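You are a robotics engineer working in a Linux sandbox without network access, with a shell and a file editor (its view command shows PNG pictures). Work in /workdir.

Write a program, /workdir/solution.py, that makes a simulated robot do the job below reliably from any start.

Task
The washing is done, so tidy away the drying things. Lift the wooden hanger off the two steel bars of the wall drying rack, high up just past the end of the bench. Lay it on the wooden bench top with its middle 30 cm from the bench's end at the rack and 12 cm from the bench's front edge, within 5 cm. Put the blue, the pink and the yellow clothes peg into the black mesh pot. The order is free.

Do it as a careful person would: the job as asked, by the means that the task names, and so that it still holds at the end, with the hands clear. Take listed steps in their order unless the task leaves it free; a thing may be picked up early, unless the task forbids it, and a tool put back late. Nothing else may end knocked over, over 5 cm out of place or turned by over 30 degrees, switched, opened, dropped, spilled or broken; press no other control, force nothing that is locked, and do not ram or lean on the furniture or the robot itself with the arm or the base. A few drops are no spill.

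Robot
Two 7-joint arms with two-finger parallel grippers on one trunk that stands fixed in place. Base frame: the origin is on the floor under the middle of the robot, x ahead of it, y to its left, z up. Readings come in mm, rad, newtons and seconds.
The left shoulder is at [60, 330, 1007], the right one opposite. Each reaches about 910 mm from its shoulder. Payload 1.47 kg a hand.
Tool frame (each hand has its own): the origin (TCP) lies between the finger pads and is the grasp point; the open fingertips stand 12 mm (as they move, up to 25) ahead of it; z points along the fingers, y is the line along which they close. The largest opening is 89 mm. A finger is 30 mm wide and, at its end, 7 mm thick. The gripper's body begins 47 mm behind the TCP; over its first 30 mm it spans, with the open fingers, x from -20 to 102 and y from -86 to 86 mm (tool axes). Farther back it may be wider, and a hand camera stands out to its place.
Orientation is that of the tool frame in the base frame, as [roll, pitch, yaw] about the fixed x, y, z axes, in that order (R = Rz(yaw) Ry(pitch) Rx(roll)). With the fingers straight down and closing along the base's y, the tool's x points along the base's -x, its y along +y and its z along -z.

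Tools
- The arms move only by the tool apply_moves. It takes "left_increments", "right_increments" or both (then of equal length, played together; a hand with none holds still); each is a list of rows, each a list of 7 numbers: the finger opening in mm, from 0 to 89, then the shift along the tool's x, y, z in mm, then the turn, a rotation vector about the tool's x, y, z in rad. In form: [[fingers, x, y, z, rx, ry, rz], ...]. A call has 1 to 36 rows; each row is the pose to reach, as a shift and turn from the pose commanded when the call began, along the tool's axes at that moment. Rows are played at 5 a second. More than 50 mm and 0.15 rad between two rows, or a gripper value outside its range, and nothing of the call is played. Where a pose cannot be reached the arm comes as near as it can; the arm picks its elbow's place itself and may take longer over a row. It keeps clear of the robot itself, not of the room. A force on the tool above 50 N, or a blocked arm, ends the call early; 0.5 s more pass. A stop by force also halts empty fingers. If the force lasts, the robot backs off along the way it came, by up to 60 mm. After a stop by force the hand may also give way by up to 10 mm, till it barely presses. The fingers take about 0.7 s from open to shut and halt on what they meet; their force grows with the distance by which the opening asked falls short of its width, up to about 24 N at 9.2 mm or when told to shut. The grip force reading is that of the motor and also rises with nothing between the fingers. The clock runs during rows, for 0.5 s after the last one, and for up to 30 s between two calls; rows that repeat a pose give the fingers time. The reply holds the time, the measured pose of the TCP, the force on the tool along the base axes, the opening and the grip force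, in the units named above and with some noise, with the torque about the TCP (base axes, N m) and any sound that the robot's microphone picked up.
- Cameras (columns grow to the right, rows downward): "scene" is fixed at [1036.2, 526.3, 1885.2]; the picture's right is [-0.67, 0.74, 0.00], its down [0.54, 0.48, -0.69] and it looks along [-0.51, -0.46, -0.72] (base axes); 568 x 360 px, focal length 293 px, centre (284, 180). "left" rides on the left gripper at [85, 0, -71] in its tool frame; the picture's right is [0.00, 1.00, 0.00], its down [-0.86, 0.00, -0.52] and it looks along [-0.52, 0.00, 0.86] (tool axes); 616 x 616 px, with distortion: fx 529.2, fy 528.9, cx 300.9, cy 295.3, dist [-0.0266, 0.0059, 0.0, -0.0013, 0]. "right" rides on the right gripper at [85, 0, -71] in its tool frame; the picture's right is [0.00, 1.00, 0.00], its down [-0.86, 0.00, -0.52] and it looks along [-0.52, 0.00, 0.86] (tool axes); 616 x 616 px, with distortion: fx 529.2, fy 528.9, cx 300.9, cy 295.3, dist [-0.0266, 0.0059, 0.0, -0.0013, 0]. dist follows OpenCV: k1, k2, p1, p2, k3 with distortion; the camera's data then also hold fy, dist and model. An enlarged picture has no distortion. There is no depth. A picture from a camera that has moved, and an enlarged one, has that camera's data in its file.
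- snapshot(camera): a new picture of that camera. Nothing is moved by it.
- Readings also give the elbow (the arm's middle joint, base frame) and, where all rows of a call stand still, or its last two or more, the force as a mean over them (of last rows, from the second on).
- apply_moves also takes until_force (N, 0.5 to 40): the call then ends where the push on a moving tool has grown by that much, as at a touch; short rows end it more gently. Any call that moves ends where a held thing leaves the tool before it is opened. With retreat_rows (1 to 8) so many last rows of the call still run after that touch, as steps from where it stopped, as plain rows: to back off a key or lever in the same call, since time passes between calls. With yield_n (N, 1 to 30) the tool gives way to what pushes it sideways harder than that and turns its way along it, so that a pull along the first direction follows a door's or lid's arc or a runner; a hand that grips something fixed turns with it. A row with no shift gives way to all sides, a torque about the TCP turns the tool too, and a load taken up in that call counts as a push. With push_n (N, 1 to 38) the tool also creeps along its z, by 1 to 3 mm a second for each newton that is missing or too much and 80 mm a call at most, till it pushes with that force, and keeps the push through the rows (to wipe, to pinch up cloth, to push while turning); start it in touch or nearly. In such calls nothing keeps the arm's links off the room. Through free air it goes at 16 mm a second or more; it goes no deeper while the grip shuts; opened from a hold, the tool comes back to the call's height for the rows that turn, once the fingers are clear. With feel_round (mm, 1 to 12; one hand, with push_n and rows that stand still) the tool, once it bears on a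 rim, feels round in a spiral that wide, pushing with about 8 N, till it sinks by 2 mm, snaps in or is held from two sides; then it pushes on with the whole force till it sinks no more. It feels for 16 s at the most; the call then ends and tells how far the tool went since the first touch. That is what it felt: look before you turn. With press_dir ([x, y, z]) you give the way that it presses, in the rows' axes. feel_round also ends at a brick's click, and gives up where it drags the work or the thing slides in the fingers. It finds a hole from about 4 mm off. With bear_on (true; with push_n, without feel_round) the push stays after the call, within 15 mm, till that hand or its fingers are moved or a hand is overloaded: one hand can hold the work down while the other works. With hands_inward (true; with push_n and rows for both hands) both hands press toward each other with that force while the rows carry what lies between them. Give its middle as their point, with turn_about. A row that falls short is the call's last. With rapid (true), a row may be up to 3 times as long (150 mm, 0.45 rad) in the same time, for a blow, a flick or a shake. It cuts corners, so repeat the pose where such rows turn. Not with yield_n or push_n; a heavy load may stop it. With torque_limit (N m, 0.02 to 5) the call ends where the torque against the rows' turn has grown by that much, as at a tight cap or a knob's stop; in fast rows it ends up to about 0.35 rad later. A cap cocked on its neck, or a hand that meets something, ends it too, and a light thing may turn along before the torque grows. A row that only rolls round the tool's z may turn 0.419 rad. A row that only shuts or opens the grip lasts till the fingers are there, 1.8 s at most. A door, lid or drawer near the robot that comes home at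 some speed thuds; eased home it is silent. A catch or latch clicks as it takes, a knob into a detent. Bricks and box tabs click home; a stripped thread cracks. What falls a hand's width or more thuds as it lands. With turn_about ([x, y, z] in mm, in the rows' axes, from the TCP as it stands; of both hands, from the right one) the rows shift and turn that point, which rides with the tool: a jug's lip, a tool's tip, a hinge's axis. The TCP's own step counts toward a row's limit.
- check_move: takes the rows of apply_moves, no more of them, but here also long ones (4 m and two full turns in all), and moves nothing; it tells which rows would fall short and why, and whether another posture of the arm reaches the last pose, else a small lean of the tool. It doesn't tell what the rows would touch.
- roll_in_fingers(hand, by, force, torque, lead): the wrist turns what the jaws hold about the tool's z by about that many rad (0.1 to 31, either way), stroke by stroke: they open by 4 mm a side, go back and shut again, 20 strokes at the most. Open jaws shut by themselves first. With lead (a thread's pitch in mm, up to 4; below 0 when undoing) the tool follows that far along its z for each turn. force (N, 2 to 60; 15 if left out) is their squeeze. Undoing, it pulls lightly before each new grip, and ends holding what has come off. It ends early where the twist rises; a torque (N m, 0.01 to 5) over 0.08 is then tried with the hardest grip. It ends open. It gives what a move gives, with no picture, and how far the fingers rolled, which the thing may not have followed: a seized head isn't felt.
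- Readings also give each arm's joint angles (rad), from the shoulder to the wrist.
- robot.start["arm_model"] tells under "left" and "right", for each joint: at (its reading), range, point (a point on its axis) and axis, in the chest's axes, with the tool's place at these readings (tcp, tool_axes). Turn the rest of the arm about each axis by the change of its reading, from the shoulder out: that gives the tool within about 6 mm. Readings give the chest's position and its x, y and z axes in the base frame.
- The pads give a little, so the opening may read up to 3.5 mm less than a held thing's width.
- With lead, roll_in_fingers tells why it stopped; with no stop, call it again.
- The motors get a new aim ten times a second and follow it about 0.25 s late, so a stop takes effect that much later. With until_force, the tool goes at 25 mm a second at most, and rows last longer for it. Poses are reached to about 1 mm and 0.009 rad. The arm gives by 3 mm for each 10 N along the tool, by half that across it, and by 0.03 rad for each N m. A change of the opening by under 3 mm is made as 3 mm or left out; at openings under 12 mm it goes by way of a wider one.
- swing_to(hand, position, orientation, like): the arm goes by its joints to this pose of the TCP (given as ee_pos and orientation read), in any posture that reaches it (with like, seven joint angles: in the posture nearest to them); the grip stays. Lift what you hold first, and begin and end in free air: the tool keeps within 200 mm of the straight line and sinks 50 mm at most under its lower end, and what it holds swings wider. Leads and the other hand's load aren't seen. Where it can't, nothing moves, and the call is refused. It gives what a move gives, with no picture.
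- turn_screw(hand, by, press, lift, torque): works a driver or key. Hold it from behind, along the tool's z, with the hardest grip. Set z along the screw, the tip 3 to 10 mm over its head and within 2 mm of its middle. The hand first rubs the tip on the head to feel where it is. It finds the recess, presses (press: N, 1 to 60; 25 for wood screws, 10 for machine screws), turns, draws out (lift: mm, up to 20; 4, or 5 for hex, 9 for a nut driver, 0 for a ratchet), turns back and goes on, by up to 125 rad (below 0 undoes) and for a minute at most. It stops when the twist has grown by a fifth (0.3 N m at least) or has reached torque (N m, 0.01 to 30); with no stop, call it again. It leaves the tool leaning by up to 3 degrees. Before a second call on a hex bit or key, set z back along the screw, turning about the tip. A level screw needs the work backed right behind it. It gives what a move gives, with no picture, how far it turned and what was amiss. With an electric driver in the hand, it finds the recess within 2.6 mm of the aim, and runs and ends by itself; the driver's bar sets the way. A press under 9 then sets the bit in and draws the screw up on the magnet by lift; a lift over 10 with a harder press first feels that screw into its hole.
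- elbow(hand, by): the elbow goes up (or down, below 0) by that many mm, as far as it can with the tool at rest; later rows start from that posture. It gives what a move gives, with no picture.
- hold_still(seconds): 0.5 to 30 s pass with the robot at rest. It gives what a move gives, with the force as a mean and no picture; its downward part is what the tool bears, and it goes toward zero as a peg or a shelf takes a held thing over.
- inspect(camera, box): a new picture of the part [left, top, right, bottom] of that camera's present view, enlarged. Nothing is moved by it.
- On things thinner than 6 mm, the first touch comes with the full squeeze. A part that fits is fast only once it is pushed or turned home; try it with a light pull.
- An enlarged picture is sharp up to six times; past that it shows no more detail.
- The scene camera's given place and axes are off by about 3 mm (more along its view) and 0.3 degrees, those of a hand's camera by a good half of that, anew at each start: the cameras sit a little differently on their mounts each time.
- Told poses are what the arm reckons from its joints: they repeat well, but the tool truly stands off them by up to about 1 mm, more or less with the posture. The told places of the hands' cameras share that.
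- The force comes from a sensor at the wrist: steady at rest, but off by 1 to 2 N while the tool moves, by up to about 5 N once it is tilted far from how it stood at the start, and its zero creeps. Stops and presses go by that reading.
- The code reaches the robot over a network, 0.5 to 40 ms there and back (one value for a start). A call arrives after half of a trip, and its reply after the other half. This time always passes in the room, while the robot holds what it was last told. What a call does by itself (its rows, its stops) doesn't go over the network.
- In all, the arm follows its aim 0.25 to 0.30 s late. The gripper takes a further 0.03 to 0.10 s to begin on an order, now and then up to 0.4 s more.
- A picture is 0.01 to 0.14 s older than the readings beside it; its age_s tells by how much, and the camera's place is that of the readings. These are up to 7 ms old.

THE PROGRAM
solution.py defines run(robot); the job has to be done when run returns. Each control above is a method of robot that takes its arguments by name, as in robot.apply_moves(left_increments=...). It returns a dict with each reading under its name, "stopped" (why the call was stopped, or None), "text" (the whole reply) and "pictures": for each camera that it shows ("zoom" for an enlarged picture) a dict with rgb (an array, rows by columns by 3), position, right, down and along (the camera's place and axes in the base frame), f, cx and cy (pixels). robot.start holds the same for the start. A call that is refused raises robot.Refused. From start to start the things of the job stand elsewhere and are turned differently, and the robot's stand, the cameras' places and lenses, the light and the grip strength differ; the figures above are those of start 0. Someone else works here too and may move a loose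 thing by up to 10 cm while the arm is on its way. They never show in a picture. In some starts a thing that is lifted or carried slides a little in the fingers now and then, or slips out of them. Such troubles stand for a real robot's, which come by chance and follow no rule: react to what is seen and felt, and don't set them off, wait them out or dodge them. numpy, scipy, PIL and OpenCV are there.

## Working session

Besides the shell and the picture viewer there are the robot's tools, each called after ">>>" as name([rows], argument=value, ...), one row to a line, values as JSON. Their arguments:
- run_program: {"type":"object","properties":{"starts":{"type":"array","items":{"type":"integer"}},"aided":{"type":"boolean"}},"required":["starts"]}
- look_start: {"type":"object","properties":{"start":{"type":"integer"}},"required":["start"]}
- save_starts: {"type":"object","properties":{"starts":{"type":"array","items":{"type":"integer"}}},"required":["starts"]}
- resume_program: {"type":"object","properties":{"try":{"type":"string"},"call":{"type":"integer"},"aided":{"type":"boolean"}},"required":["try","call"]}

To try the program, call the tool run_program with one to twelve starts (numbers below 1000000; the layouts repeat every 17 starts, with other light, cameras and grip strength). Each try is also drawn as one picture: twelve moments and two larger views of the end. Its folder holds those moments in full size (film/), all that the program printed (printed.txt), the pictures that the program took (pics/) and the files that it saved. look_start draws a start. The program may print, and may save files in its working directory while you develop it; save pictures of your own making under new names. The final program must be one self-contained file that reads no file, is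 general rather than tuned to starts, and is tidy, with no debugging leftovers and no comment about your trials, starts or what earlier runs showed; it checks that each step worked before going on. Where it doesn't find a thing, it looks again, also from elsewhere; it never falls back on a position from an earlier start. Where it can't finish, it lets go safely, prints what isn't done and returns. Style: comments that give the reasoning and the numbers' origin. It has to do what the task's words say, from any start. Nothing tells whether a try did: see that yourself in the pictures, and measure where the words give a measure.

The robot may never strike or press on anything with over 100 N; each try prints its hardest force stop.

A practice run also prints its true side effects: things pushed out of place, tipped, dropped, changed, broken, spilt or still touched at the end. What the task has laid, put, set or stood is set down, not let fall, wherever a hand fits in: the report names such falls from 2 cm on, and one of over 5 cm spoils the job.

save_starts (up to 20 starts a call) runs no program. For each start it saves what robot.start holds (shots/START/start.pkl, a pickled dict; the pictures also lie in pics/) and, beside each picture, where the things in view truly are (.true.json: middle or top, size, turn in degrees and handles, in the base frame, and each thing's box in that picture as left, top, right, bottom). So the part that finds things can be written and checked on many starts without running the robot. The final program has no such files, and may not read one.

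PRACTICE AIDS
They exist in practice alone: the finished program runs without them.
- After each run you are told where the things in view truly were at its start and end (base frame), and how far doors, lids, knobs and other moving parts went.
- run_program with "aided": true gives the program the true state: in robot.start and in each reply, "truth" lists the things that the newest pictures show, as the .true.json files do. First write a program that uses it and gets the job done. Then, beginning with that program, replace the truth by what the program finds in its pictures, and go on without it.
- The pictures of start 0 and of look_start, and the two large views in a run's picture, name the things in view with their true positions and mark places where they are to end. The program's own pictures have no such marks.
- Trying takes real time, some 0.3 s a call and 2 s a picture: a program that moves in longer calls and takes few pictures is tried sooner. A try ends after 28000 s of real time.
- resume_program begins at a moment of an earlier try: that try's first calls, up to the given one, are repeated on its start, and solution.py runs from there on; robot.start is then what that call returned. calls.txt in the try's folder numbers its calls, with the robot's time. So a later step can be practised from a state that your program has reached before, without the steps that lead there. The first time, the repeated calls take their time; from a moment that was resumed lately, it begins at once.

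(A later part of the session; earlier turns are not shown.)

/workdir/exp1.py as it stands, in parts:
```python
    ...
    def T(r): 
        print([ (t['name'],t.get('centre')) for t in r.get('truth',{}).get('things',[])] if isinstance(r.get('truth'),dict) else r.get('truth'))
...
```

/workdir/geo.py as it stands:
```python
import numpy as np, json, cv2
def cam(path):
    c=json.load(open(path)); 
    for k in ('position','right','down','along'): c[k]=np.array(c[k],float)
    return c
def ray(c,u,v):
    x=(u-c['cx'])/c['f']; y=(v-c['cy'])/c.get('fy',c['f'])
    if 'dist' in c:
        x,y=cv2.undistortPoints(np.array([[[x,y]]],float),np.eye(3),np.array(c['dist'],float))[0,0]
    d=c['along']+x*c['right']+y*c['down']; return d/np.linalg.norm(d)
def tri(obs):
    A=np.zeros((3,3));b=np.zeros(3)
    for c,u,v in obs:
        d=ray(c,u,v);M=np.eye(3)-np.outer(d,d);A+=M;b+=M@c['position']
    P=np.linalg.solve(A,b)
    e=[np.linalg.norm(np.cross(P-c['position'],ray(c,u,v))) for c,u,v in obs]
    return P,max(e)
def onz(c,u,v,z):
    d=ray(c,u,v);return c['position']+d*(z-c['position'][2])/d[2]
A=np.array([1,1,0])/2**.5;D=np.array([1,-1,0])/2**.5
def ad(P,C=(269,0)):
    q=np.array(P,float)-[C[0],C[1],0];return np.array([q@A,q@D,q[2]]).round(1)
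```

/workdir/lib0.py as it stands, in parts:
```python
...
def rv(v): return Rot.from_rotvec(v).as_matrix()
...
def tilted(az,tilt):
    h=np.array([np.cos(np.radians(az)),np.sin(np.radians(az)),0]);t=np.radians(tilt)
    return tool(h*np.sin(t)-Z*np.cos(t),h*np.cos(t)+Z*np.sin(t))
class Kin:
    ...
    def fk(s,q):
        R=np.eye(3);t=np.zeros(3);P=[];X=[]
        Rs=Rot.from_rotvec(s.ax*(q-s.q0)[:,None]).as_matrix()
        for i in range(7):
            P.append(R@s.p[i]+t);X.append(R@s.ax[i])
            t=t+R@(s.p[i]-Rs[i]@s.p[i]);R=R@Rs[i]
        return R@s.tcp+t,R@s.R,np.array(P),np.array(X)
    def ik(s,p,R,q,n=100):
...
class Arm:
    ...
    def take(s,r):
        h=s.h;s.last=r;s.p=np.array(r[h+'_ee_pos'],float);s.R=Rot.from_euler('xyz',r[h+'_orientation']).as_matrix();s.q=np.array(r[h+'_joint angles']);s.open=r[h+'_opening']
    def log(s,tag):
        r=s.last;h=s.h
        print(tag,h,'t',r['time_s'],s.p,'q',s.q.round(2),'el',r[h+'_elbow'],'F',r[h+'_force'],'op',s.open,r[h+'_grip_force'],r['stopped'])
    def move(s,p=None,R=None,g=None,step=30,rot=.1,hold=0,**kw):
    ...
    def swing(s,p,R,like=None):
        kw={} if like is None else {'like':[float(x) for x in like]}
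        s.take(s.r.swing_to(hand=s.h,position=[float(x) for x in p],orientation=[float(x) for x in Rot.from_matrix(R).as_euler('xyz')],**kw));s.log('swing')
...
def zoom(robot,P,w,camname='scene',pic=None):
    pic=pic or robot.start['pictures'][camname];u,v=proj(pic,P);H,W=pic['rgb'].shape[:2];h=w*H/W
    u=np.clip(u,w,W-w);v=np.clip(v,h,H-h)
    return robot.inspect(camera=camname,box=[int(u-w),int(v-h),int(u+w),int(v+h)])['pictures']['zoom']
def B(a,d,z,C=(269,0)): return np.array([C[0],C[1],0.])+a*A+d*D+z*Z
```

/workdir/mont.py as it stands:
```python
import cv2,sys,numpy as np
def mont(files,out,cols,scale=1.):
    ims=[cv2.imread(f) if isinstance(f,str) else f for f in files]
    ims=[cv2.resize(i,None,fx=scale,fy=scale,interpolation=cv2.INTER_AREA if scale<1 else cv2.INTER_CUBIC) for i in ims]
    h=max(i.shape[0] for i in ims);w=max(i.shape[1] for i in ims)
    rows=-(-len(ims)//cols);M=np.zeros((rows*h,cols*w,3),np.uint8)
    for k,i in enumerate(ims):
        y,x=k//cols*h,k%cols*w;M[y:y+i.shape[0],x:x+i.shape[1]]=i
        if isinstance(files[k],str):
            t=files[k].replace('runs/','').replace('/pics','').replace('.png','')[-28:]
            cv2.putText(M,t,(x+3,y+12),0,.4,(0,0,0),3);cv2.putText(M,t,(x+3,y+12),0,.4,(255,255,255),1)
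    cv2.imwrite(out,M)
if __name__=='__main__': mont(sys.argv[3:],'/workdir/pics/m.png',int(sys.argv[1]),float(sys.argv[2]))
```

View /workdir/pics/a.png

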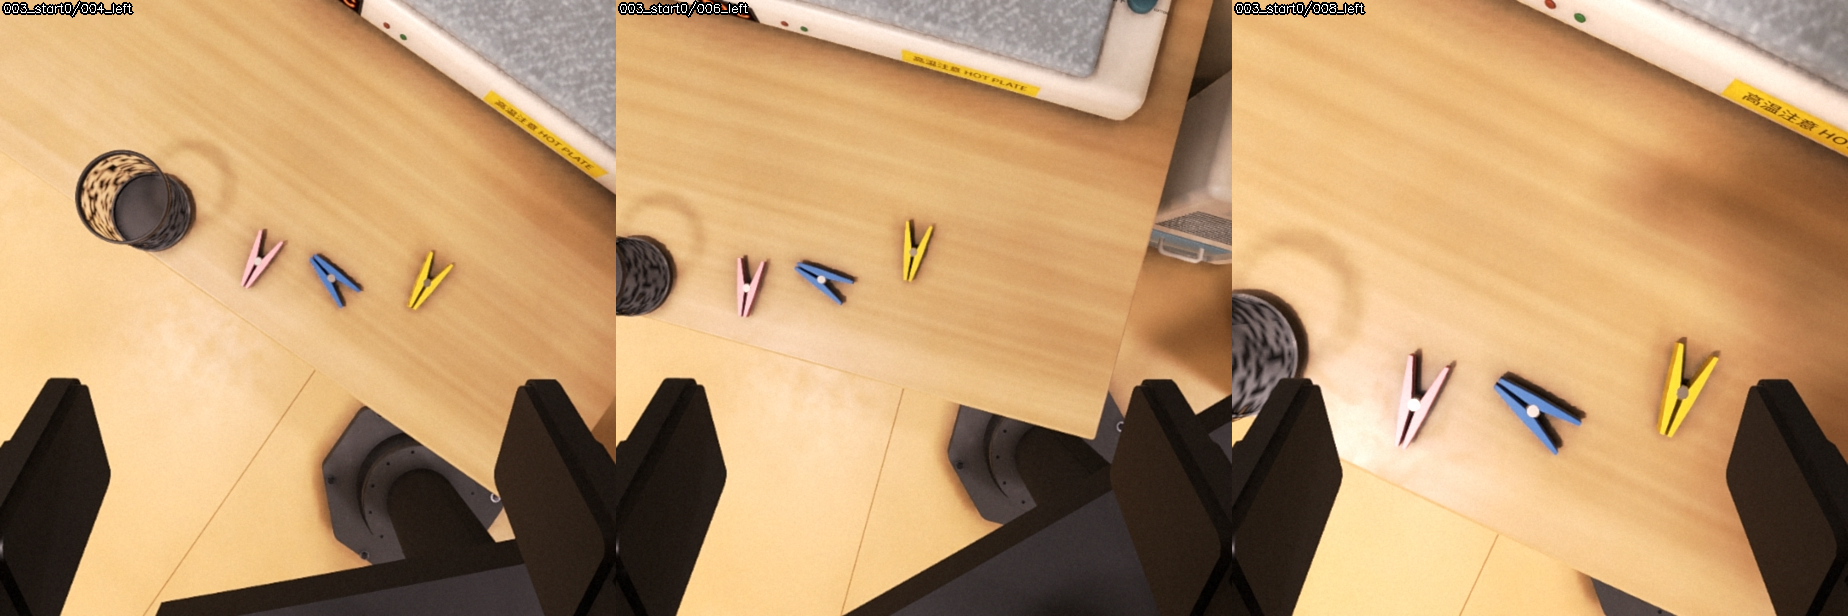

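View /workdir/pics/m.png

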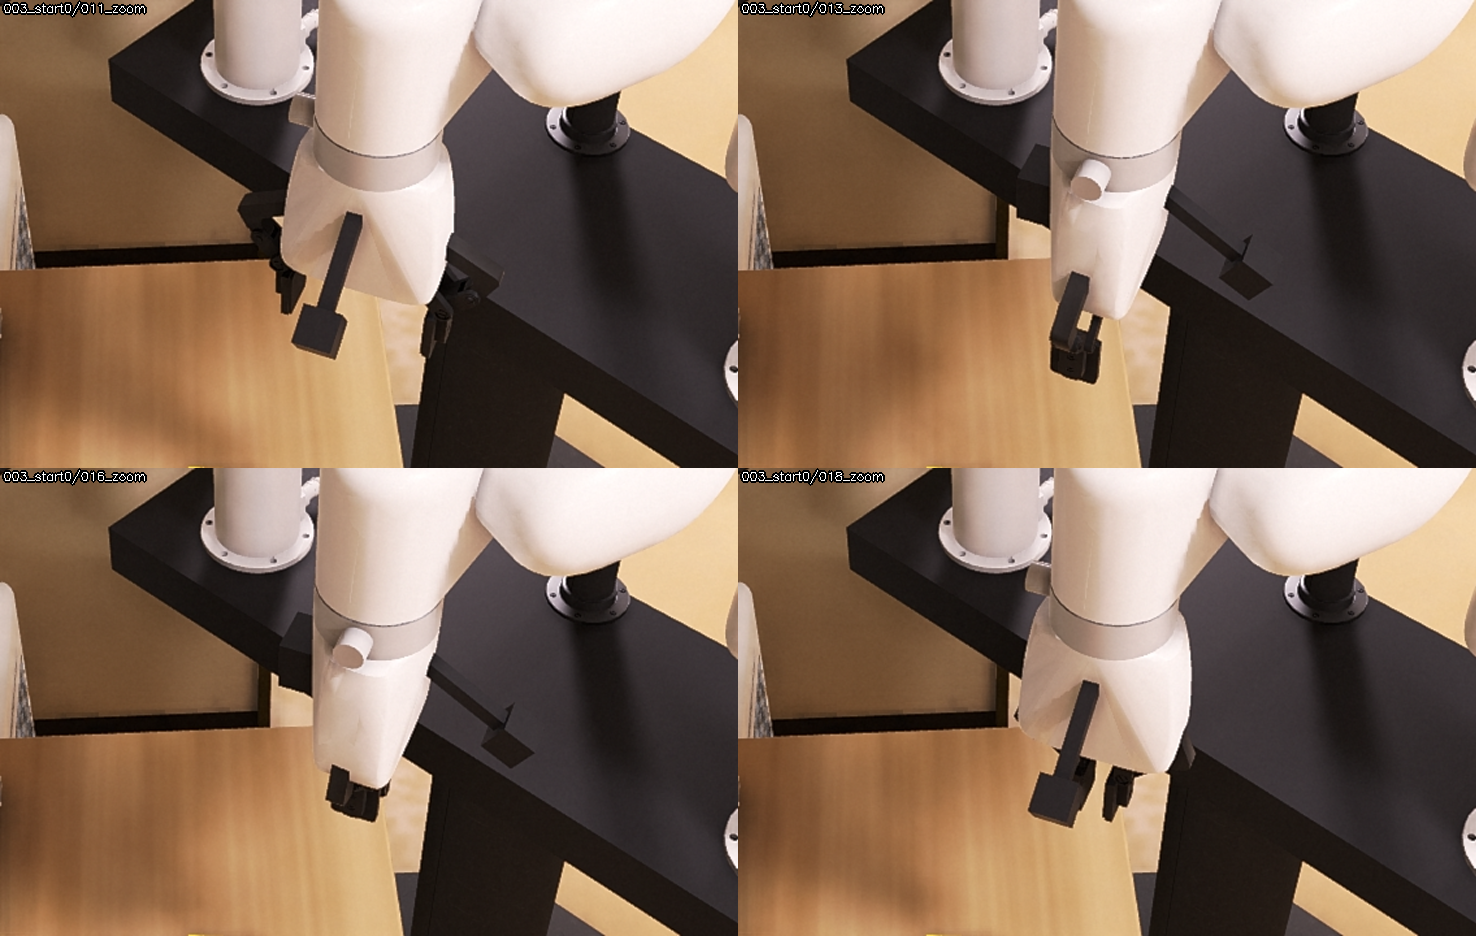

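```bash
cd /workdir
python3 - <<'E'
from geo import *
c0=cam('runs/003_start0/pics/004_left.json');c1=cam('runs/003_start0/pics/006_left.json')
for n,(u,v) in {'corner':(1097-616,438),'front':(700-616,336),'end':(1200-616,40),'pressfoot1':(1125-616,121),'pressfoot2':(760-616,24)}.items(): print(n,ad(onz(c1,u,v,850)))
for n,(a,b) in {'red led':((387,25),(784-616,23)),'sticker l':((490,92),(904-616,51)),'sticker r':((598,178),(1036-616,96))}.items():
    P,e=tri([(c0,*a),(c1,*b)]);print(n,ad(P),e)
E
cat > route.py <<'E'
from lib0 import *
from geo import ad
s=pickle.load(open('shots/0/start.pkl','rb'))
k=Kin(s,'right')
def segd(P,a,b):
    t=np.clip((P-a)@(b-a)/((b-a)@(b-a)),0,1);return np.linalg.norm(P-a-t[:,None]*(b-a),axis=1)
def body(q):
    t,R,P,X=k.fk(q);out=[]
    fore=P[4]+X[4]*((P[3]-P[4])@X[4])
    def line(a,b,r,n=6): out.extend([*(a+(b-a)*u),r] for u in np.linspace(0,1,n))
    line(P[1],P[2],60);line(P[3]-X[3]*50,P[3]+X[3]*50,55,3);line(P[3],fore,55,2);line(fore,P[4],50,8);line(P[4]-X[5]*50,P[4]+X[5]*50,50,3);line(P[4],P[6]-R[:,2]*97,50,2);line(P[6]-R[:,2]*97,t-R[:,2]*90,50)
    return np.array(out)
def clear(q,C):
    b=body(q);segs=[(B(-61,209,1436,C),B(-737,209,1436,C)),(B(-61,471,1436,C),B(-737,471,1436,C)),(B(-72,170,1420,C),B(-72,760,1420,C))]
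    d=np.min([segd(b[:,:3],*x)-b[:,3]-8 for x in segs],axis=0);return d.min().round(),d.argmin()
def slerp(p0,R0,p1,R1,n=10):
    w=Rot.from_matrix(R0.T@R1).as_rotvec();return [(p0+(p1-p0)*u,R0@rv(w*u)) for u in np.linspace(0,1,n+1)[1:]]
if __name__=='__main__':
  for C in [(269,0),(305,35),(234,-36),(269,-71)]:
    print(C,'start',clear(k.q0,C))
    for tilt in (45,55):
      q=np.array([-0.57,-0.66,0.3,1.41,0.11,1.53,0.14])
      for name,p,R in [('look',B(-150,80,1540,C),tilted(-40,80)),('look2',B(-160,170,1530,C),tilted(-30,65)),('pre',B(-160,295,1460,C)-60*tilted(-20,tilt)[:,2],tilted(-20,tilt)),('grasp',B(-160,295,1460,C),tilted(-20,tilt)),('lift',B(-160,295,1505,C),tilted(-20,tilt))]:
        q1=k.ik(p,R,q)
        if q1 is None: print('  ',tilt,name,None);continue
        q=q1;P=k.fk(q)[2];print('  ',tilt,name,q.round(2),clear(q,C),np.linalg.norm(P[4]-P[1]).round(),P[3].round(),P[4].round())
E
python3 route.py
```

```text
corner [  1.1   8.5 850. ]
front [432.2   3.3 850. ]
end [  4.6 442.8 850. ]
pressfoot1 [ 59.8 338.2 850. ]
pressfoot2 [457.2 336.9 850. ]
red led [420.1 329.7 883.1] 0.4644290100916679
sticker l [298.7 334.8 879.7] 0.5039001910477157
sticker r [160.2 327.4 876.4] 0.23768586263298777
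(269, 0) start (np.float64(25.0), np.int64(21))
   45 look [-0.82 -1.04  0.5   1.21 -0.06  1.55  0.45] (np.float64(182.0), np.int64(29)) 596.0 [ -77. -145. 1196.] [   3.  -24. 1515.]
   45 look2 [-0.69 -0.82  0.43  1.2   0.01  1.59  0.34] (np.float64(119.0), np.int64(29)) 598.0 [ -65. -197. 1243.] [  43. -128. 1569.]
   45 pre [-0.6  -0.47  0.35  0.95  0.07  1.85  0.18] (np.float64(72.0), np.int64(29)) 625.0 [  -2. -265. 1291.] [ 106. -242. 1624.]
   45 grasp [-0.57 -0.58  0.31  1.29  0.09  1.62  0.15] (np.float64(34.0), np.int64(29)) 586.0 [ -32. -252. 1279.] [ 147. -255. 1581.]
   45 lift [-0.63 -0.36  0.42  0.89  0.02  1.81  0.19] (np.float64(78.0), np.int64(29)) 630.0 [  24. -278. 1298.] [ 146. -257. 1627.]
   55 look [-0.82 -1.04  0.5   1.21 -0.06  1.55  0.45] (np.float64(182.0), np.int64(29)) 596.0 [ -77. -145. 1196.] [   3.  -24. 1515.]
   55 look2 [-0.69 -0.82  0.43  1.2   0.01  1.59  0.34] (np.float64(119.0), np.int64(29)) 598.0 [ -65. -197. 1243.] [  43. -128. 1569.]
   55 pre [-0.5  -0.73  0.26  1.36  0.06  1.53  0.17] (np.float64(55.0), np.int64(29)) 576.0 [ -71. -243. 1260.] [  84. -233. 1575.]
   55 grasp [-0.5  -0.75  0.27  1.56  0.07  1.35  0.16] (np.float64(20.0), np.int64(29)) 544.0 [ -76. -240. 1256.] [ 130. -250. 1540.]
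   55 lift [-0.53 -0.6   0.3   1.28  0.04  1.48  0.17] (np.float64(64.0), np.int64(29)) 588.0 [ -39. -254. 1277.] [ 130. -250. 1585.]
(305, 35) start (np.float64(34.0), np.int64(16))
   45 look [-0.92 -0.96  0.63  1.07 -0.07  1.59  0.52] (np.float64(182.0), np.int64(29)) 612.0 [ -47. -140. 1210.] [  36.    7. 1518.]
   45 look2 [-0.79 -0.74  0.58  1.1   0.    1.6   0.42] (np.float64(119.0), np.int64(29)) 610.0 [ -36. -192. 1253.] [  78.  -99. 1571.]
   45 pre [-0.74 -0.38  0.59  0.83  0.04  1.86  0.27] (np.float64(72.0), np.int64(29)) 634.0 [  30. -263. 1295.] [ 141. -214. 1625.]
   45 grasp [-0.67 -0.51  0.47  1.21  0.09  1.61  0.23] (np.float64(34.0), np.int64(29)) 597.0 [  -5. -248. 1286.] [ 181. -226. 1582.]
   45 lift [-0.81 -0.24  0.78  0.73 -0.09  1.84  0.31] (np.float64(78.0), np.int64(29)) 640.0 [  64. -281. 1301.] [ 180. -231. 1628.]
   55 look [-0.92 -0.96  0.63  1.07 -0.07  1.59  0.52] (np.float64(182.0), np.int64(29)) 612.0 [ -47. -140. 1210.] [  36.    7. 1518.]
   55 look2 [-0.79 -0.74  0.58  1.1   0.    1.6   0.42] (np.float64(119.0), np.int64(29)) 610.0 [ -36. -192. 1253.] [  78.  -99. 1571.]
   55 pre [-0.56 -0.66  0.39  1.3   0.05  1.51  0.25] (np.float64(55.0), np.int64(29)) 585.0 [ -48. -238. 1268.] [ 118. -204. 1576.]
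   55 grasp [-0.56 -0.68  0.39  1.49  0.06  1.33  0.24] (np.float64(20.0), np.int64(29)) 555.0 [ -53. -235. 1266.] [ 164. -220. 1541.]
   55 lift [-0.62 -0.52  0.45  1.2   0.02  1.48  0.25] (np.float64(64.0), np.int64(29)) 598.0 [ -13. -250. 1284.] [ 164. -221. 1586.]
(234, -36) start (np.float64(19.0), np.int64(23))
   45 look [-0.75 -1.1   0.39  1.32 -0.06  1.53  0.37] (np.float64(182.0), np.int64(29)) 582.0 [-101. -152. 1183.] [ -29.  -55. 1513.]
   45 look2 [-0.63 -0.87  0.31  1.27  0.01  1.59  0.26] (np.float64(119.0), np.int64(29)) 588.0 [ -87. -204. 1233.] [  11. -159. 1568.]
   45 pre [-0.51 -0.53  0.19  1.01  0.06  1.86  0.09] (np.float64(72.0), np.int64(29)) 619.0 [ -25. -271. 1286.] [  73. -272. 1623.]
   45 grasp [-0.49 -0.64  0.18  1.35  0.08  1.64  0.08] (np.float64(34.0), np.int64(29)) 578.0 [ -54. -259. 1273.] [ 113. -285. 1581.]
   45 lift [-0.52 -0.44  0.22  0.97  0.05  1.81  0.1 ] (np.float64(78.0), np.int64(29)) 623.0 [  -2. -281. 1294.] [ 113. -287. 1626.]
   55 look [-0.75 -1.1   0.39  1.32 -0.06  1.53  0.37] (np.float64(182.0), np.int64(29)) 582.0 [-101. -152. 1183.] [ -29.  -55. 1513.]
   55 look2 [-0.63 -0.87  0.31  1.27  0.01  1.59  0.26] (np.float64(119.0), np.int64(29)) 588.0 [ -87. -204. 1233.] [  11. -159. 1568.]
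   55 pre [-0.45 -0.78  0.15  1.39  0.05  1.56  0.09] (np.float64(55.0), np.int64(29)) 571.0 [ -89. -250. 1252.] [  50. -263. 1574.]
   55 grasp [-0.45 -0.81  0.15  1.6   0.06  1.38  0.09] (np.float64(20.0), np.int64(29)) 536.0 [ -95. -247. 1247.] [  96. -280. 1539.]
   55 lift [-0.47 -0.66  0.17  1.33  0.05  1.5   0.09] (np.float64(64.0), np.int64(29)) 581.0 [ -60. -260. 1270.] [  96. -280. 1584.]
(269, -71) start (np.float64(19.0), np.int64(23))
   45 look [-0.75 -1.1   0.37  1.45 -0.06  1.39  0.36] (np.float64(182.0), np.int64(29)) 562.0 [-101. -154. 1184.] [   7.  -90. 1512.]
   45 look2 [-0.63 -0.84  0.29  1.35  0.01  1.48  0.23] (np.float64(119.0), np.int64(29)) 577.0 [ -80. -210. 1240.] [  47. -192. 1567.]
   45 pre [-0.51 -0.46  0.16  1.01  0.07  1.79  0.05] (np.float64(72.0), np.int64(29)) 619.0 [  -8. -282. 1293.] [ 109. -304. 1623.]
   45 grasp [-0.51 -0.55  0.15  1.33  0.08  1.57  0.03] (np.float64(34.0), np.int64(29)) 581.0 [ -32. -270. 1284.] [ 149. -317. 1581.]
   45 lift [-0.53 -0.35  0.19  0.94  0.05  1.76  0.06] (np.float64(78.0), np.int64(29)) 625.0 [  20. -295. 1300.] [ 149. -319. 1626.]
   55 look [-0.75 -1.1   0.37  1.45 -0.06  1.39  0.36] (np.float64(182.0), np.int64(29)) 562.0 [-101. -154. 1184.] [   7.  -90. 1512.]
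   55 look2 [-0.63 -0.84  0.29  1.35  0.01  1.48  0.23] (np.float64(119.0), np.int64(29)) 577.0 [ -80. -210. 1240.] [  47. -192. 1567.]
   55 pre [-0.46 -0.71  0.11  1.41  0.06  1.48  0.04] (np.float64(55.0), np.int64(29)) 568.0 [ -73. -257. 1263.] [  86. -295. 1574.]
   55 grasp [-0.47 -0.72  0.12  1.59  0.07  1.3   0.04] (np.float64(20.0), np.int64(29)) 537.0 [ -75. -255. 1262.] [ 133. -311. 1539.]
   55 lift [-0.48 -0.58  0.14  1.32  0.06  1.43  0.04] (np.float64(64.0), np.int64(29)) 582.0 [ -40. -270. 1281.] [ 132. -312. 1584.]
```

```bash
cd /workdir; python3 - <<'E'
from geo import *
c=[cam(f'shots/{i}/pics/000_scene.json') for i in (0,7,8,16,3)]
print('head',tri([(c[0],378,15),(c[1],417,38),(c[2],529,108),(c[3],983-568,762-720)]))
print('mast base',tri([(c[0],352,167),(c[3],954-568,937-720),(c[4],348,539-360)]))
E
cat >> lib0.py <<'E'
def Rz(a): return rv([0,0,a])
DOWN=np.diag([1.,-1,-1])
def topolar(S,p,R):
    v=p-S;az=np.arctan2(v[1],v[0]);Q=Rz(-az)@R;z=Q[:,2];ax=np.cross(-Z,z);s=np.linalg.norm(ax)
    t=ax*(np.arctan2(s,-z[2])/s if s>1e-9 else 1);M=rv(-t)@Q
    return np.array([az,np.hypot(*v[:2]),p[2],t[0],t[1],np.arctan2(M[1,0],M[0,0])])
def frompolar(S,c):
    return np.array([S[0]+c[1]*np.cos(c[0]),S[1]+c[1]*np.sin(c[0]),c[2]]),Rz(c[0])@rv([c[3],c[4],0])@Rz(c[5])@DOWN
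def arc(s,p,R,g=None,step=35,rot=.12,**kw):
    S=s.kin.p[0];c0=topolar(S,s.p,s.R);c1=topolar(S,np.array(p,float),R)
    sg=1 if s.h=='left' else -1
    if abs(c0[5])>2.5: c0[5]=c0[5]%(2*np.pi) if sg*s.q[6]>0 else -((-c0[5])%(2*np.pi))
    P=[frompolar(S,c0+(c1-c0)*u) for u in np.linspace(0,1,21)]
    n=int(np.ceil(20*max(max(np.linalg.norm(a[0]-b[0])/step,Rot.from_matrix(a[1].T@b[1]).magnitude()/rot) for a,b in zip(P,P[1:]))))
    P=[frompolar(S,c0+(c1-c0)*u) for u in np.linspace(0,1,n+1)[1:]]
    if g is not None:s.g=float(g)
    while P:
        rows=[[s.g,*(s.R.T@(p-s.p)),*Rot.from_matrix(s.R.T@R).as_rotvec()] for p,R in P[:36]]
        qp=s.q
        for p,R in P[:36]:
            if qp is not None: qp=s.kin.ik(p,R,qp)
        P=P[36:]
        s.take(s.r.apply_moves(**{s.h+'_increments':[[float(x) for x in r] for r in rows]},**kw));s.log('arc');print('     minnorm',None if qp is None else qp.round(2))
        if s.last['stopped']:break
Arm.arc=arc
E
cat > exp2.py <<'E'
def run(robot):
    L=Arm(robot,'left');R=Arm(robot,'right')
    L.arc([300,600,1200],tilted(50,0))
    S=R.kin.p[0]
    R.move(R.p-50*Z)
    R.arc(*frompolar(S,[1.0,400,1080,0,0,0]))
    R.arc(*frompolar(S,[1.0,330,1400,0,-.8,0]))
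    p,Q=B(-160,190,1540),tilted(-25,60)
    c=topolar(S,p,Q);print(c)
    c1=c.copy();c1[0]=1.0
    q=R.kin.ik(p,Q,np.array([-0.57,-0.66,0.3,1.41,0.11,1.53,0.14]));q[0]+=1.0-c[0]
    print(q)
    R.swing(*frompolar(S,c1),like=q)
    robot.snapshot(camera='scene')
    R.arc(p,Q)
    robot.snapshot(camera='right')
    robot.snapshot(camera='scene')
    R.arc(B(-160,240,1540),tilted(-25,60))
    robot.snapshot(camera='right')
    R.arc(B(-160,280,1530),tilted(-25,55))
    robot.snapshot(camera='right')
    R.arc(B(-100,240,1530),tilted(-25,60))
    robot.snapshot(camera='right')
    R.arc(B(-180,255,1500),tilted(-20,45))
    robot.snapshot(camera='right')
    zoom(robot,B(-160,290,1460),50)
E
cat lib0.py exp2.py > solution.py
```

```text
head (array([ -82.29754876,  -11.36434382, 1533.86586772]), np.float64(12.68210813603004))
mast base (array([-98.62848421,   9.50120871, 751.99814929]), np.float64(6.308051987106055))
```

>>> run_program(starts=[0])

```text
start 0: the program ran to its end; ended at 23 s after 18 calls; force stops 0; side effects: none; picture: runs/004_start0/film.png
truly, at the start (base frame, mm): clothes peg middle [563.0, 161.0, 855.0], turned -148.0 degrees; pen pot middle [663.0, 332.0, 899.0], turned 151.0 degrees; clothes peg middle [593.0, 233.0, 855.0], turned -39.0 degrees; clothes peg middle [540.0, 65.0, 855.0], turned -41.0 degrees; wooden hanger middle [397.0, -345.0, 1444.0], turned -45.0 degrees; folding bench right end top [576.0, 131.0, 850.0], turned -135.0 degrees; press heat dial middle [638.0, -239.0, 920.0], turned to 0.0 degrees (shut 0.0, open 210.0); press plug middle [822.0, -511.0, 1000.0], turned -135.0 degrees; press cord middle [795.0, -481.0, 883.0]
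truly, at the end (base frame, mm): clothes peg middle [563.0, 161.0, 855.0], turned -148.0 degrees; pen pot middle [663.0, 332.0, 899.0], turned 151.0 degrees; clothes peg middle [593.0, 233.0, 855.0], turned -39.0 degrees; clothes peg middle [540.0, 65.0, 855.0], turned -41.0 degrees; wooden hanger middle [397.0, -345.0, 1444.0], turned -45.0 degrees; folding bench right end top [576.0, 131.0, 850.0], turned -135.0 degrees; bath cloth middle [215.0, -706.0, 1342.0], its own corners [[283.0, -612.0, 1209.0], [125.0, -761.0, 1207.0], [160.0, -804.0, 1280.0], [311.0, -646.0, 1279.0]], 18% lying open
truly, parts that move: press heat dial turns from 0 (shut) to 210 (open) degrees: 0 at the start, 0 to 0 on the way, 0 at the end
arc left t 4.5 [ 299.8  600.2 1200.1] q [-0.46 -0.31 -0.29  1.66 -0.09  1.78  0.12] el [17.1, 325.2, 1302.0] F [0.1, 0.0, 0.3] op 88.8 0.1 None
     minnorm [-0.47 -0.31 -0.28  1.67 -0.09  1.78  0.12]
move right t 5.4 [ 434. -330. 1046.] q [-1.   -0.55  0.78  2.15  0.38  1.41  2.78] el [25.9, -206.9, 1276.2] F [0.0, 0.1, 0.1] op 88.8 0.0 None
     minnorm [-1.01 -0.56  0.79  2.15  0.39  1.41  2.78]
arc right t 13.0 [ 276.3    6.1 1080.3] q [ 0.15 -0.37  0.7   1.99  0.23  1.44 -0.22] el [-14.2, -307.2, 1294.8] F [0.2, 0.0, 0.2] op 88.8 0.0 None
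     minnorm [ 0.14 -0.37  0.71  1.99  0.24  1.45 -0.22]
arc right t 15.5 [ 239.8  -52.5 1399.7] q [ 0.25 -0.74  0.23  1.66  0.52  1.47 -0.37] el [-97.9, -357.9, 1257.9] F [0.2, 0.2, -0.2] op 88.8 0.1 None
     minnorm [ 0.26 -0.74  0.23  1.66  0.52  1.46 -0.37]
[ 3.44539528e-01  2.44587336e+02  1.54000000e+03 -7.37121263e-01
 -7.43824546e-01 -7.80871841e-01]
[-0.02424032 -0.66547998  0.43018356  1.03394835  0.04318936  1.68768829
  0.28144643]
swing right t 17.0 [ 192.7 -124.6 1540.6] q [-0.02 -0.66  0.43  1.03  0.04  1.69  0.28] el [-82.0, -305.1, 1268.1] F [-0.4, 0.5, 0.0] op 88.8 0.0 None
arc right t 18.9 [ 289.7 -247.9 1539.2] q [-0.41 -0.59  0.48  1.03 -0.23  1.71  0.43] el [-44.1, -258.1, 1277.1] F [0.3, 0.1, -0.2] op 88.8 0.0 None
     minnorm [-0.41 -0.59  0.49  1.03 -0.23  1.71  0.42]
arc right t 19.9 [ 325.4 -281.7 1540.4] q [-0.38 -0.55  0.41  1.09 -0.24  1.61  0.39] el [-36.0, -268.0, 1282.1] F [0.0, 0.5, 0.5] op 88.8 0.0 None
     minnorm [-0.38 -0.56  0.41  1.1  -0.24  1.6   0.39]
arc right t 20.9 [ 353.8 -310.9 1530.8] q [-0.38 -0.46  0.38  1.04 -0.22  1.64  0.35] el [-12.1, -279.9, 1291.0] F [0.1, -0.2, -0.2] op 88.8 0.0 None
     minnorm [-0.39 -0.45  0.38  1.03 -0.22  1.65  0.35]
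arc right t 22.1 [ 368.9 -241.2 1528.8] q [-0.46 -0.48  0.59  1.07 -0.29  1.58  0.5 ] el [-12.8, -262.1, 1288.0] F [0.3, -0.5, 0.2] op 88.8 0.0 None
     minnorm [-0.46 -0.47  0.59  1.06 -0.29  1.58  0.5 ]
arc right t 23.3 [ 321.5 -307.4 1500.5] q [-0.31 -0.44  0.31  0.97 -0.13  1.85  0.28] el [-12.0, -290.0, 1293.0] F [0.1, 0.0, -0.1] op 88.8 0.1 None
     minnorm [-0.31 -0.44  0.31  0.97 -0.13  1.85  0.28]
```

```bash
cd /workdir; ls runs/004_start0/pics/*.png | tr '\n' ' '; python3 mont.py 3 1 $(ls runs/004_start0/pics/*right.png | tail -5) runs/004_start0/pics/*zoom.png
```

```text
runs/004_start0/pics/000_left.png runs/004_start0/pics/000_right.png runs/004_start0/pics/000_scene.png runs/004_start0/pics/008_scene.png runs/004_start0/pics/010_right.png runs/004_start0/pics/011_scene.png runs/004_start0/pics/013_right.png runs/004_start0/pics/015_right.png runs/004_start0/pics/017_right.png runs/004_start0/pics/019_right.png runs/004_start0/pics/020_zoom.png 
```

View /workdir/pics/m.png

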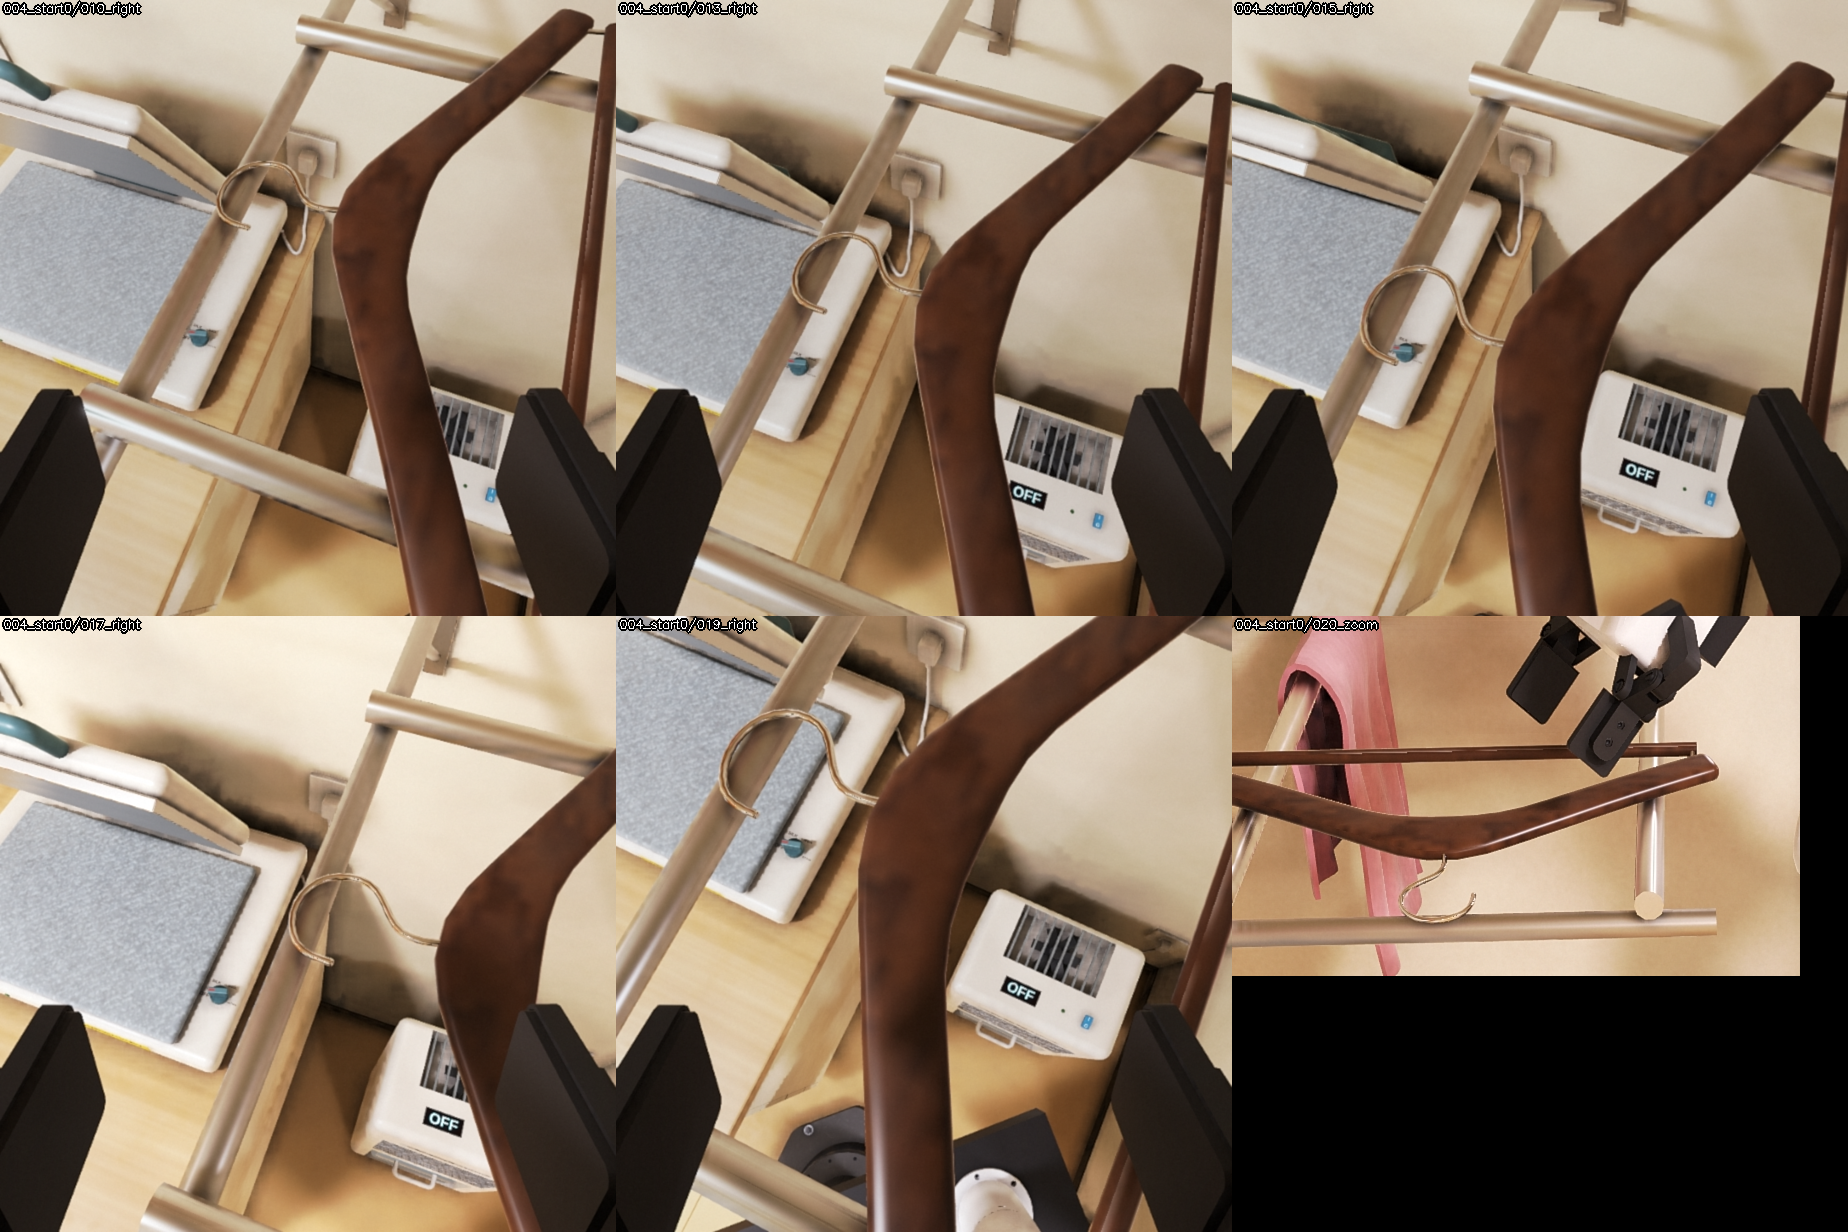

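```bash
cd /workdir; cat >> geo.py <<'E'
def project(c,P):
    d=np.asarray(P,float)-c['position'];z=d@c['along'];x=d@c['right']/z;y=d@c['down']/z
    if 'dist' in c:
        k1,k2,p1,p2,k3=c['dist'];r=x*x+y*y;k=1+r*(k1+r*(k2+r*k3))
        x,y=x*k+2*p1*x*y+p2*(r+2*x*x),y*k+p1*(r+2*y*y)+2*p2*x*y
    return c['cx']+c['f']*x,c['cy']+c.get('fy',c['f'])*y
def load(path):
    c=cam(path.replace('.png','.json'));c['rgb']=cv2.imread(path)[:,:,::-1].copy();return c
def rect(c,o,ex,ey,xs,ys):
    P=o+xs[None,:,None]*ex+ys[:,None,None]*ey;u,v=project(c,P)
    return cv2.remap(c['rgb'],u.astype('f4'),v.astype('f4'),cv2.INTER_LINEAR)
E
python3 - <<'E'
from geo import *
import glob
Z=np.array([0,0,1.]);t=np.radians(9.7)
ey=A*np.cos(t)-Z*np.sin(t);n=np.cross(D,ey);o=np.array([397,-345,1444.])
fs=sorted(glob.glob('runs/004_start0/pics/*right.png'))[1:]+['runs/002_start0/pics/001_zoom.png','runs/002_start8/pics/001_zoom.png']
xs=np.arange(-190,190,.5);ys=np.arange(100,-110,-.5)
ims=[]
for f in [fs[i] for i in (0,1,2,4,5,6)]:
    im=rect(load(f),o+n*0,D,ey,xs,ys)
    for x in range(-180,190,20): cv2.line(im,(int((x+190)*2),0),(int((x+190)*2),420),(0,255,0) if x==0 else (0,160,255),1) if x%60==0 else None
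    for y in range(-100,100,20): cv2.line(im,(0,int((100-y)*2)),(760,int((100-y)*2)),(0,255,0) if y==0 else (0,160,255),1) if y%40==0 else None
    ims.append(im)
cv2.imwrite('pics/m.png',np.vstack([np.hstack(ims[i:i+2]) for i in (0,2,4)])[:,:,::-1])
E
```

```text
(no output)
```

View /workdir/pics/m.png

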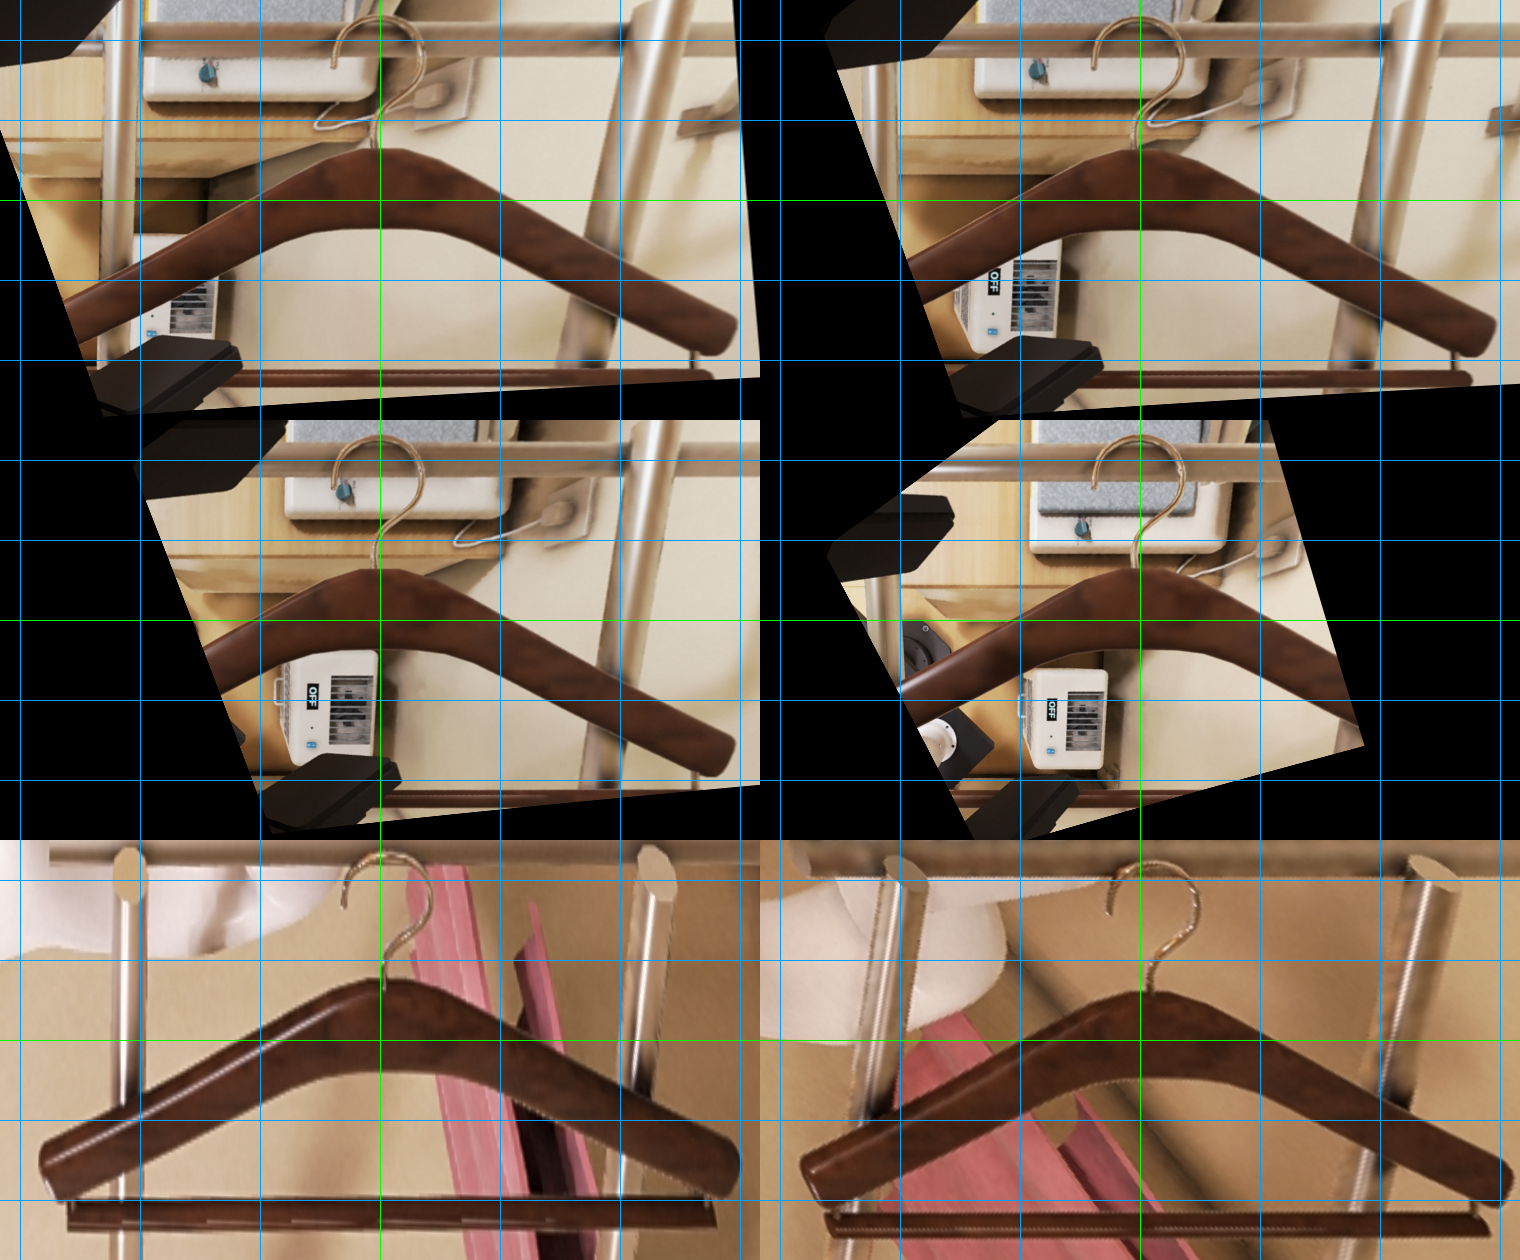

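```bash
cd /workdir
cat > exp3.py <<'E'
def run(robot):
    L=Arm(robot,'left');R=Arm(robot,'right')
    T=robot.start['truth'];pegs=[t for t in T if t['name']=='clothes peg'];pot=np.array([t for t in T if t['name']=='pen pot'][0]['centre'])
    for k,t in enumerate(pegs):
        c=np.array(t['centre']);yaw=t['yaw'];rad=np.degrees(np.arctan2(c[1]-330,c[0]-60))
        if np.cos(np.radians(yaw-rad))<0: yaw+=180
        tilt=40 if k==2 else 0
        Q=tilted(yaw,tilt);h=np.array([np.cos(np.radians(yaw)),np.sin(np.radians(yaw)),0])
        if k<2: p=np.r_[c[:2],850+2+25]
        else: p=np.r_[c[:2],852]-h*15-Q@[-15,0,25]
        L.arc(p+150*Z,Q,g=50);robot.snapshot(camera='left')
        L.move(p+40*Z);robot.snapshot(camera='left')
        L.move(p,until_force=6)
        L.move(g=0,hold=3)
        L.move(p+170*Z);robot.snapshot(camera='left')
        zoom(robot,L.p,48)
        L.arc([pot[0],pot[1],1050],tilted(0,0));robot.snapshot(camera='left')
        w=L.open
        if k==0:
            L.move([pot[0],pot[1],1000])
        else:
            L.move([pot[0],pot[1],990]);robot.snapshot(camera='left')
            L.move([pot[0],pot[1],900],until_force=2)
            L.move(L.p+4*Z)
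        zoom(robot,L.p,48)
        L.move(g=w+8,hold=2)
        L.move([pot[0],pot[1],1050]);print([(t['name'],t.get('centre'),t.get('foot_top_z'),t.get('tilt')) for t in robot.snapshot(camera='left')['truth'] if 'pe' in t['name']])
    L.arc([300,600,1200],tilted(50,0))
    S=R.kin.p[0]
    R.move(R.p-50*Z)
    R.arc(*frompolar(S,[1.0,400,1080,0,0,0]))
    R.arc(*frompolar(S,[1.0,330,1400,0,-.8,0]))
    p,Q=B(-160,190,1540),tilted(-25,60)
    c=topolar(S,p,Q);c1=c.copy();c1[0]=1.0
    q=R.kin.ik(p,Q,np.array([-0.57,-0.66,0.3,1.41,0.11,1.53,0.14]));q[0]+=1.0-c[0]
    R.swing(*frompolar(S,c1),like=q)
    R.arc(p,Q)
    t=np.radians(9.7);ey=A*np.cos(t)-Z*np.sin(t);H=np.column_stack([D,ey,np.cross(D,ey)]);o=np.array([397,-345,1444.])
    G=tilted(25,45);g=np.array([-45,-4.5,-9.5])-G@[-15,0,24.5]
    R.arc(o+H@g+35*Z,H@G,g=56);robot.snapshot(camera='right')
    R.move(o+H@g,until_force=4)
    R.move(g=0,hold=4);robot.snapshot(camera='right');print(R.last['right_moment'])
    zoom(robot,R.p,48)
    R.move(R.p+45*Z,step=10,hold=2);print(R.last['right_moment'])
    print([t for t in robot.snapshot(camera='right')['truth'] if 'hanger' in t['name']])
    zoom(robot,R.p,60)
    c=topolar(S,R.p,R.R);print(c);c[0]=1.15
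    R.arc(*frompolar(S,c),step=20,rot=.07)
    robot.snapshot(camera='scene')
    H1=Rz(np.radians(35));o1=B(290,125,855.5)
    R.arc(o1+H1@g+150*Z,H1@G,step=25,rot=.07)
    print([t for t in robot.snapshot(camera='right')['truth'] if 'hanger' in t['name']],o1)
    R.move(o1+H1@g+25*Z)
    R.move(o1+H1@g-5*Z,until_force=4);print((o1+H1@g))
    zoom(robot,R.p,70)
    R.move(g=50,hold=2)
    R.move(R.p+150*Z);robot.snapshot(camera='right')
E
cat lib0.py exp3.py > solution.py
```

```text
(no output)
```

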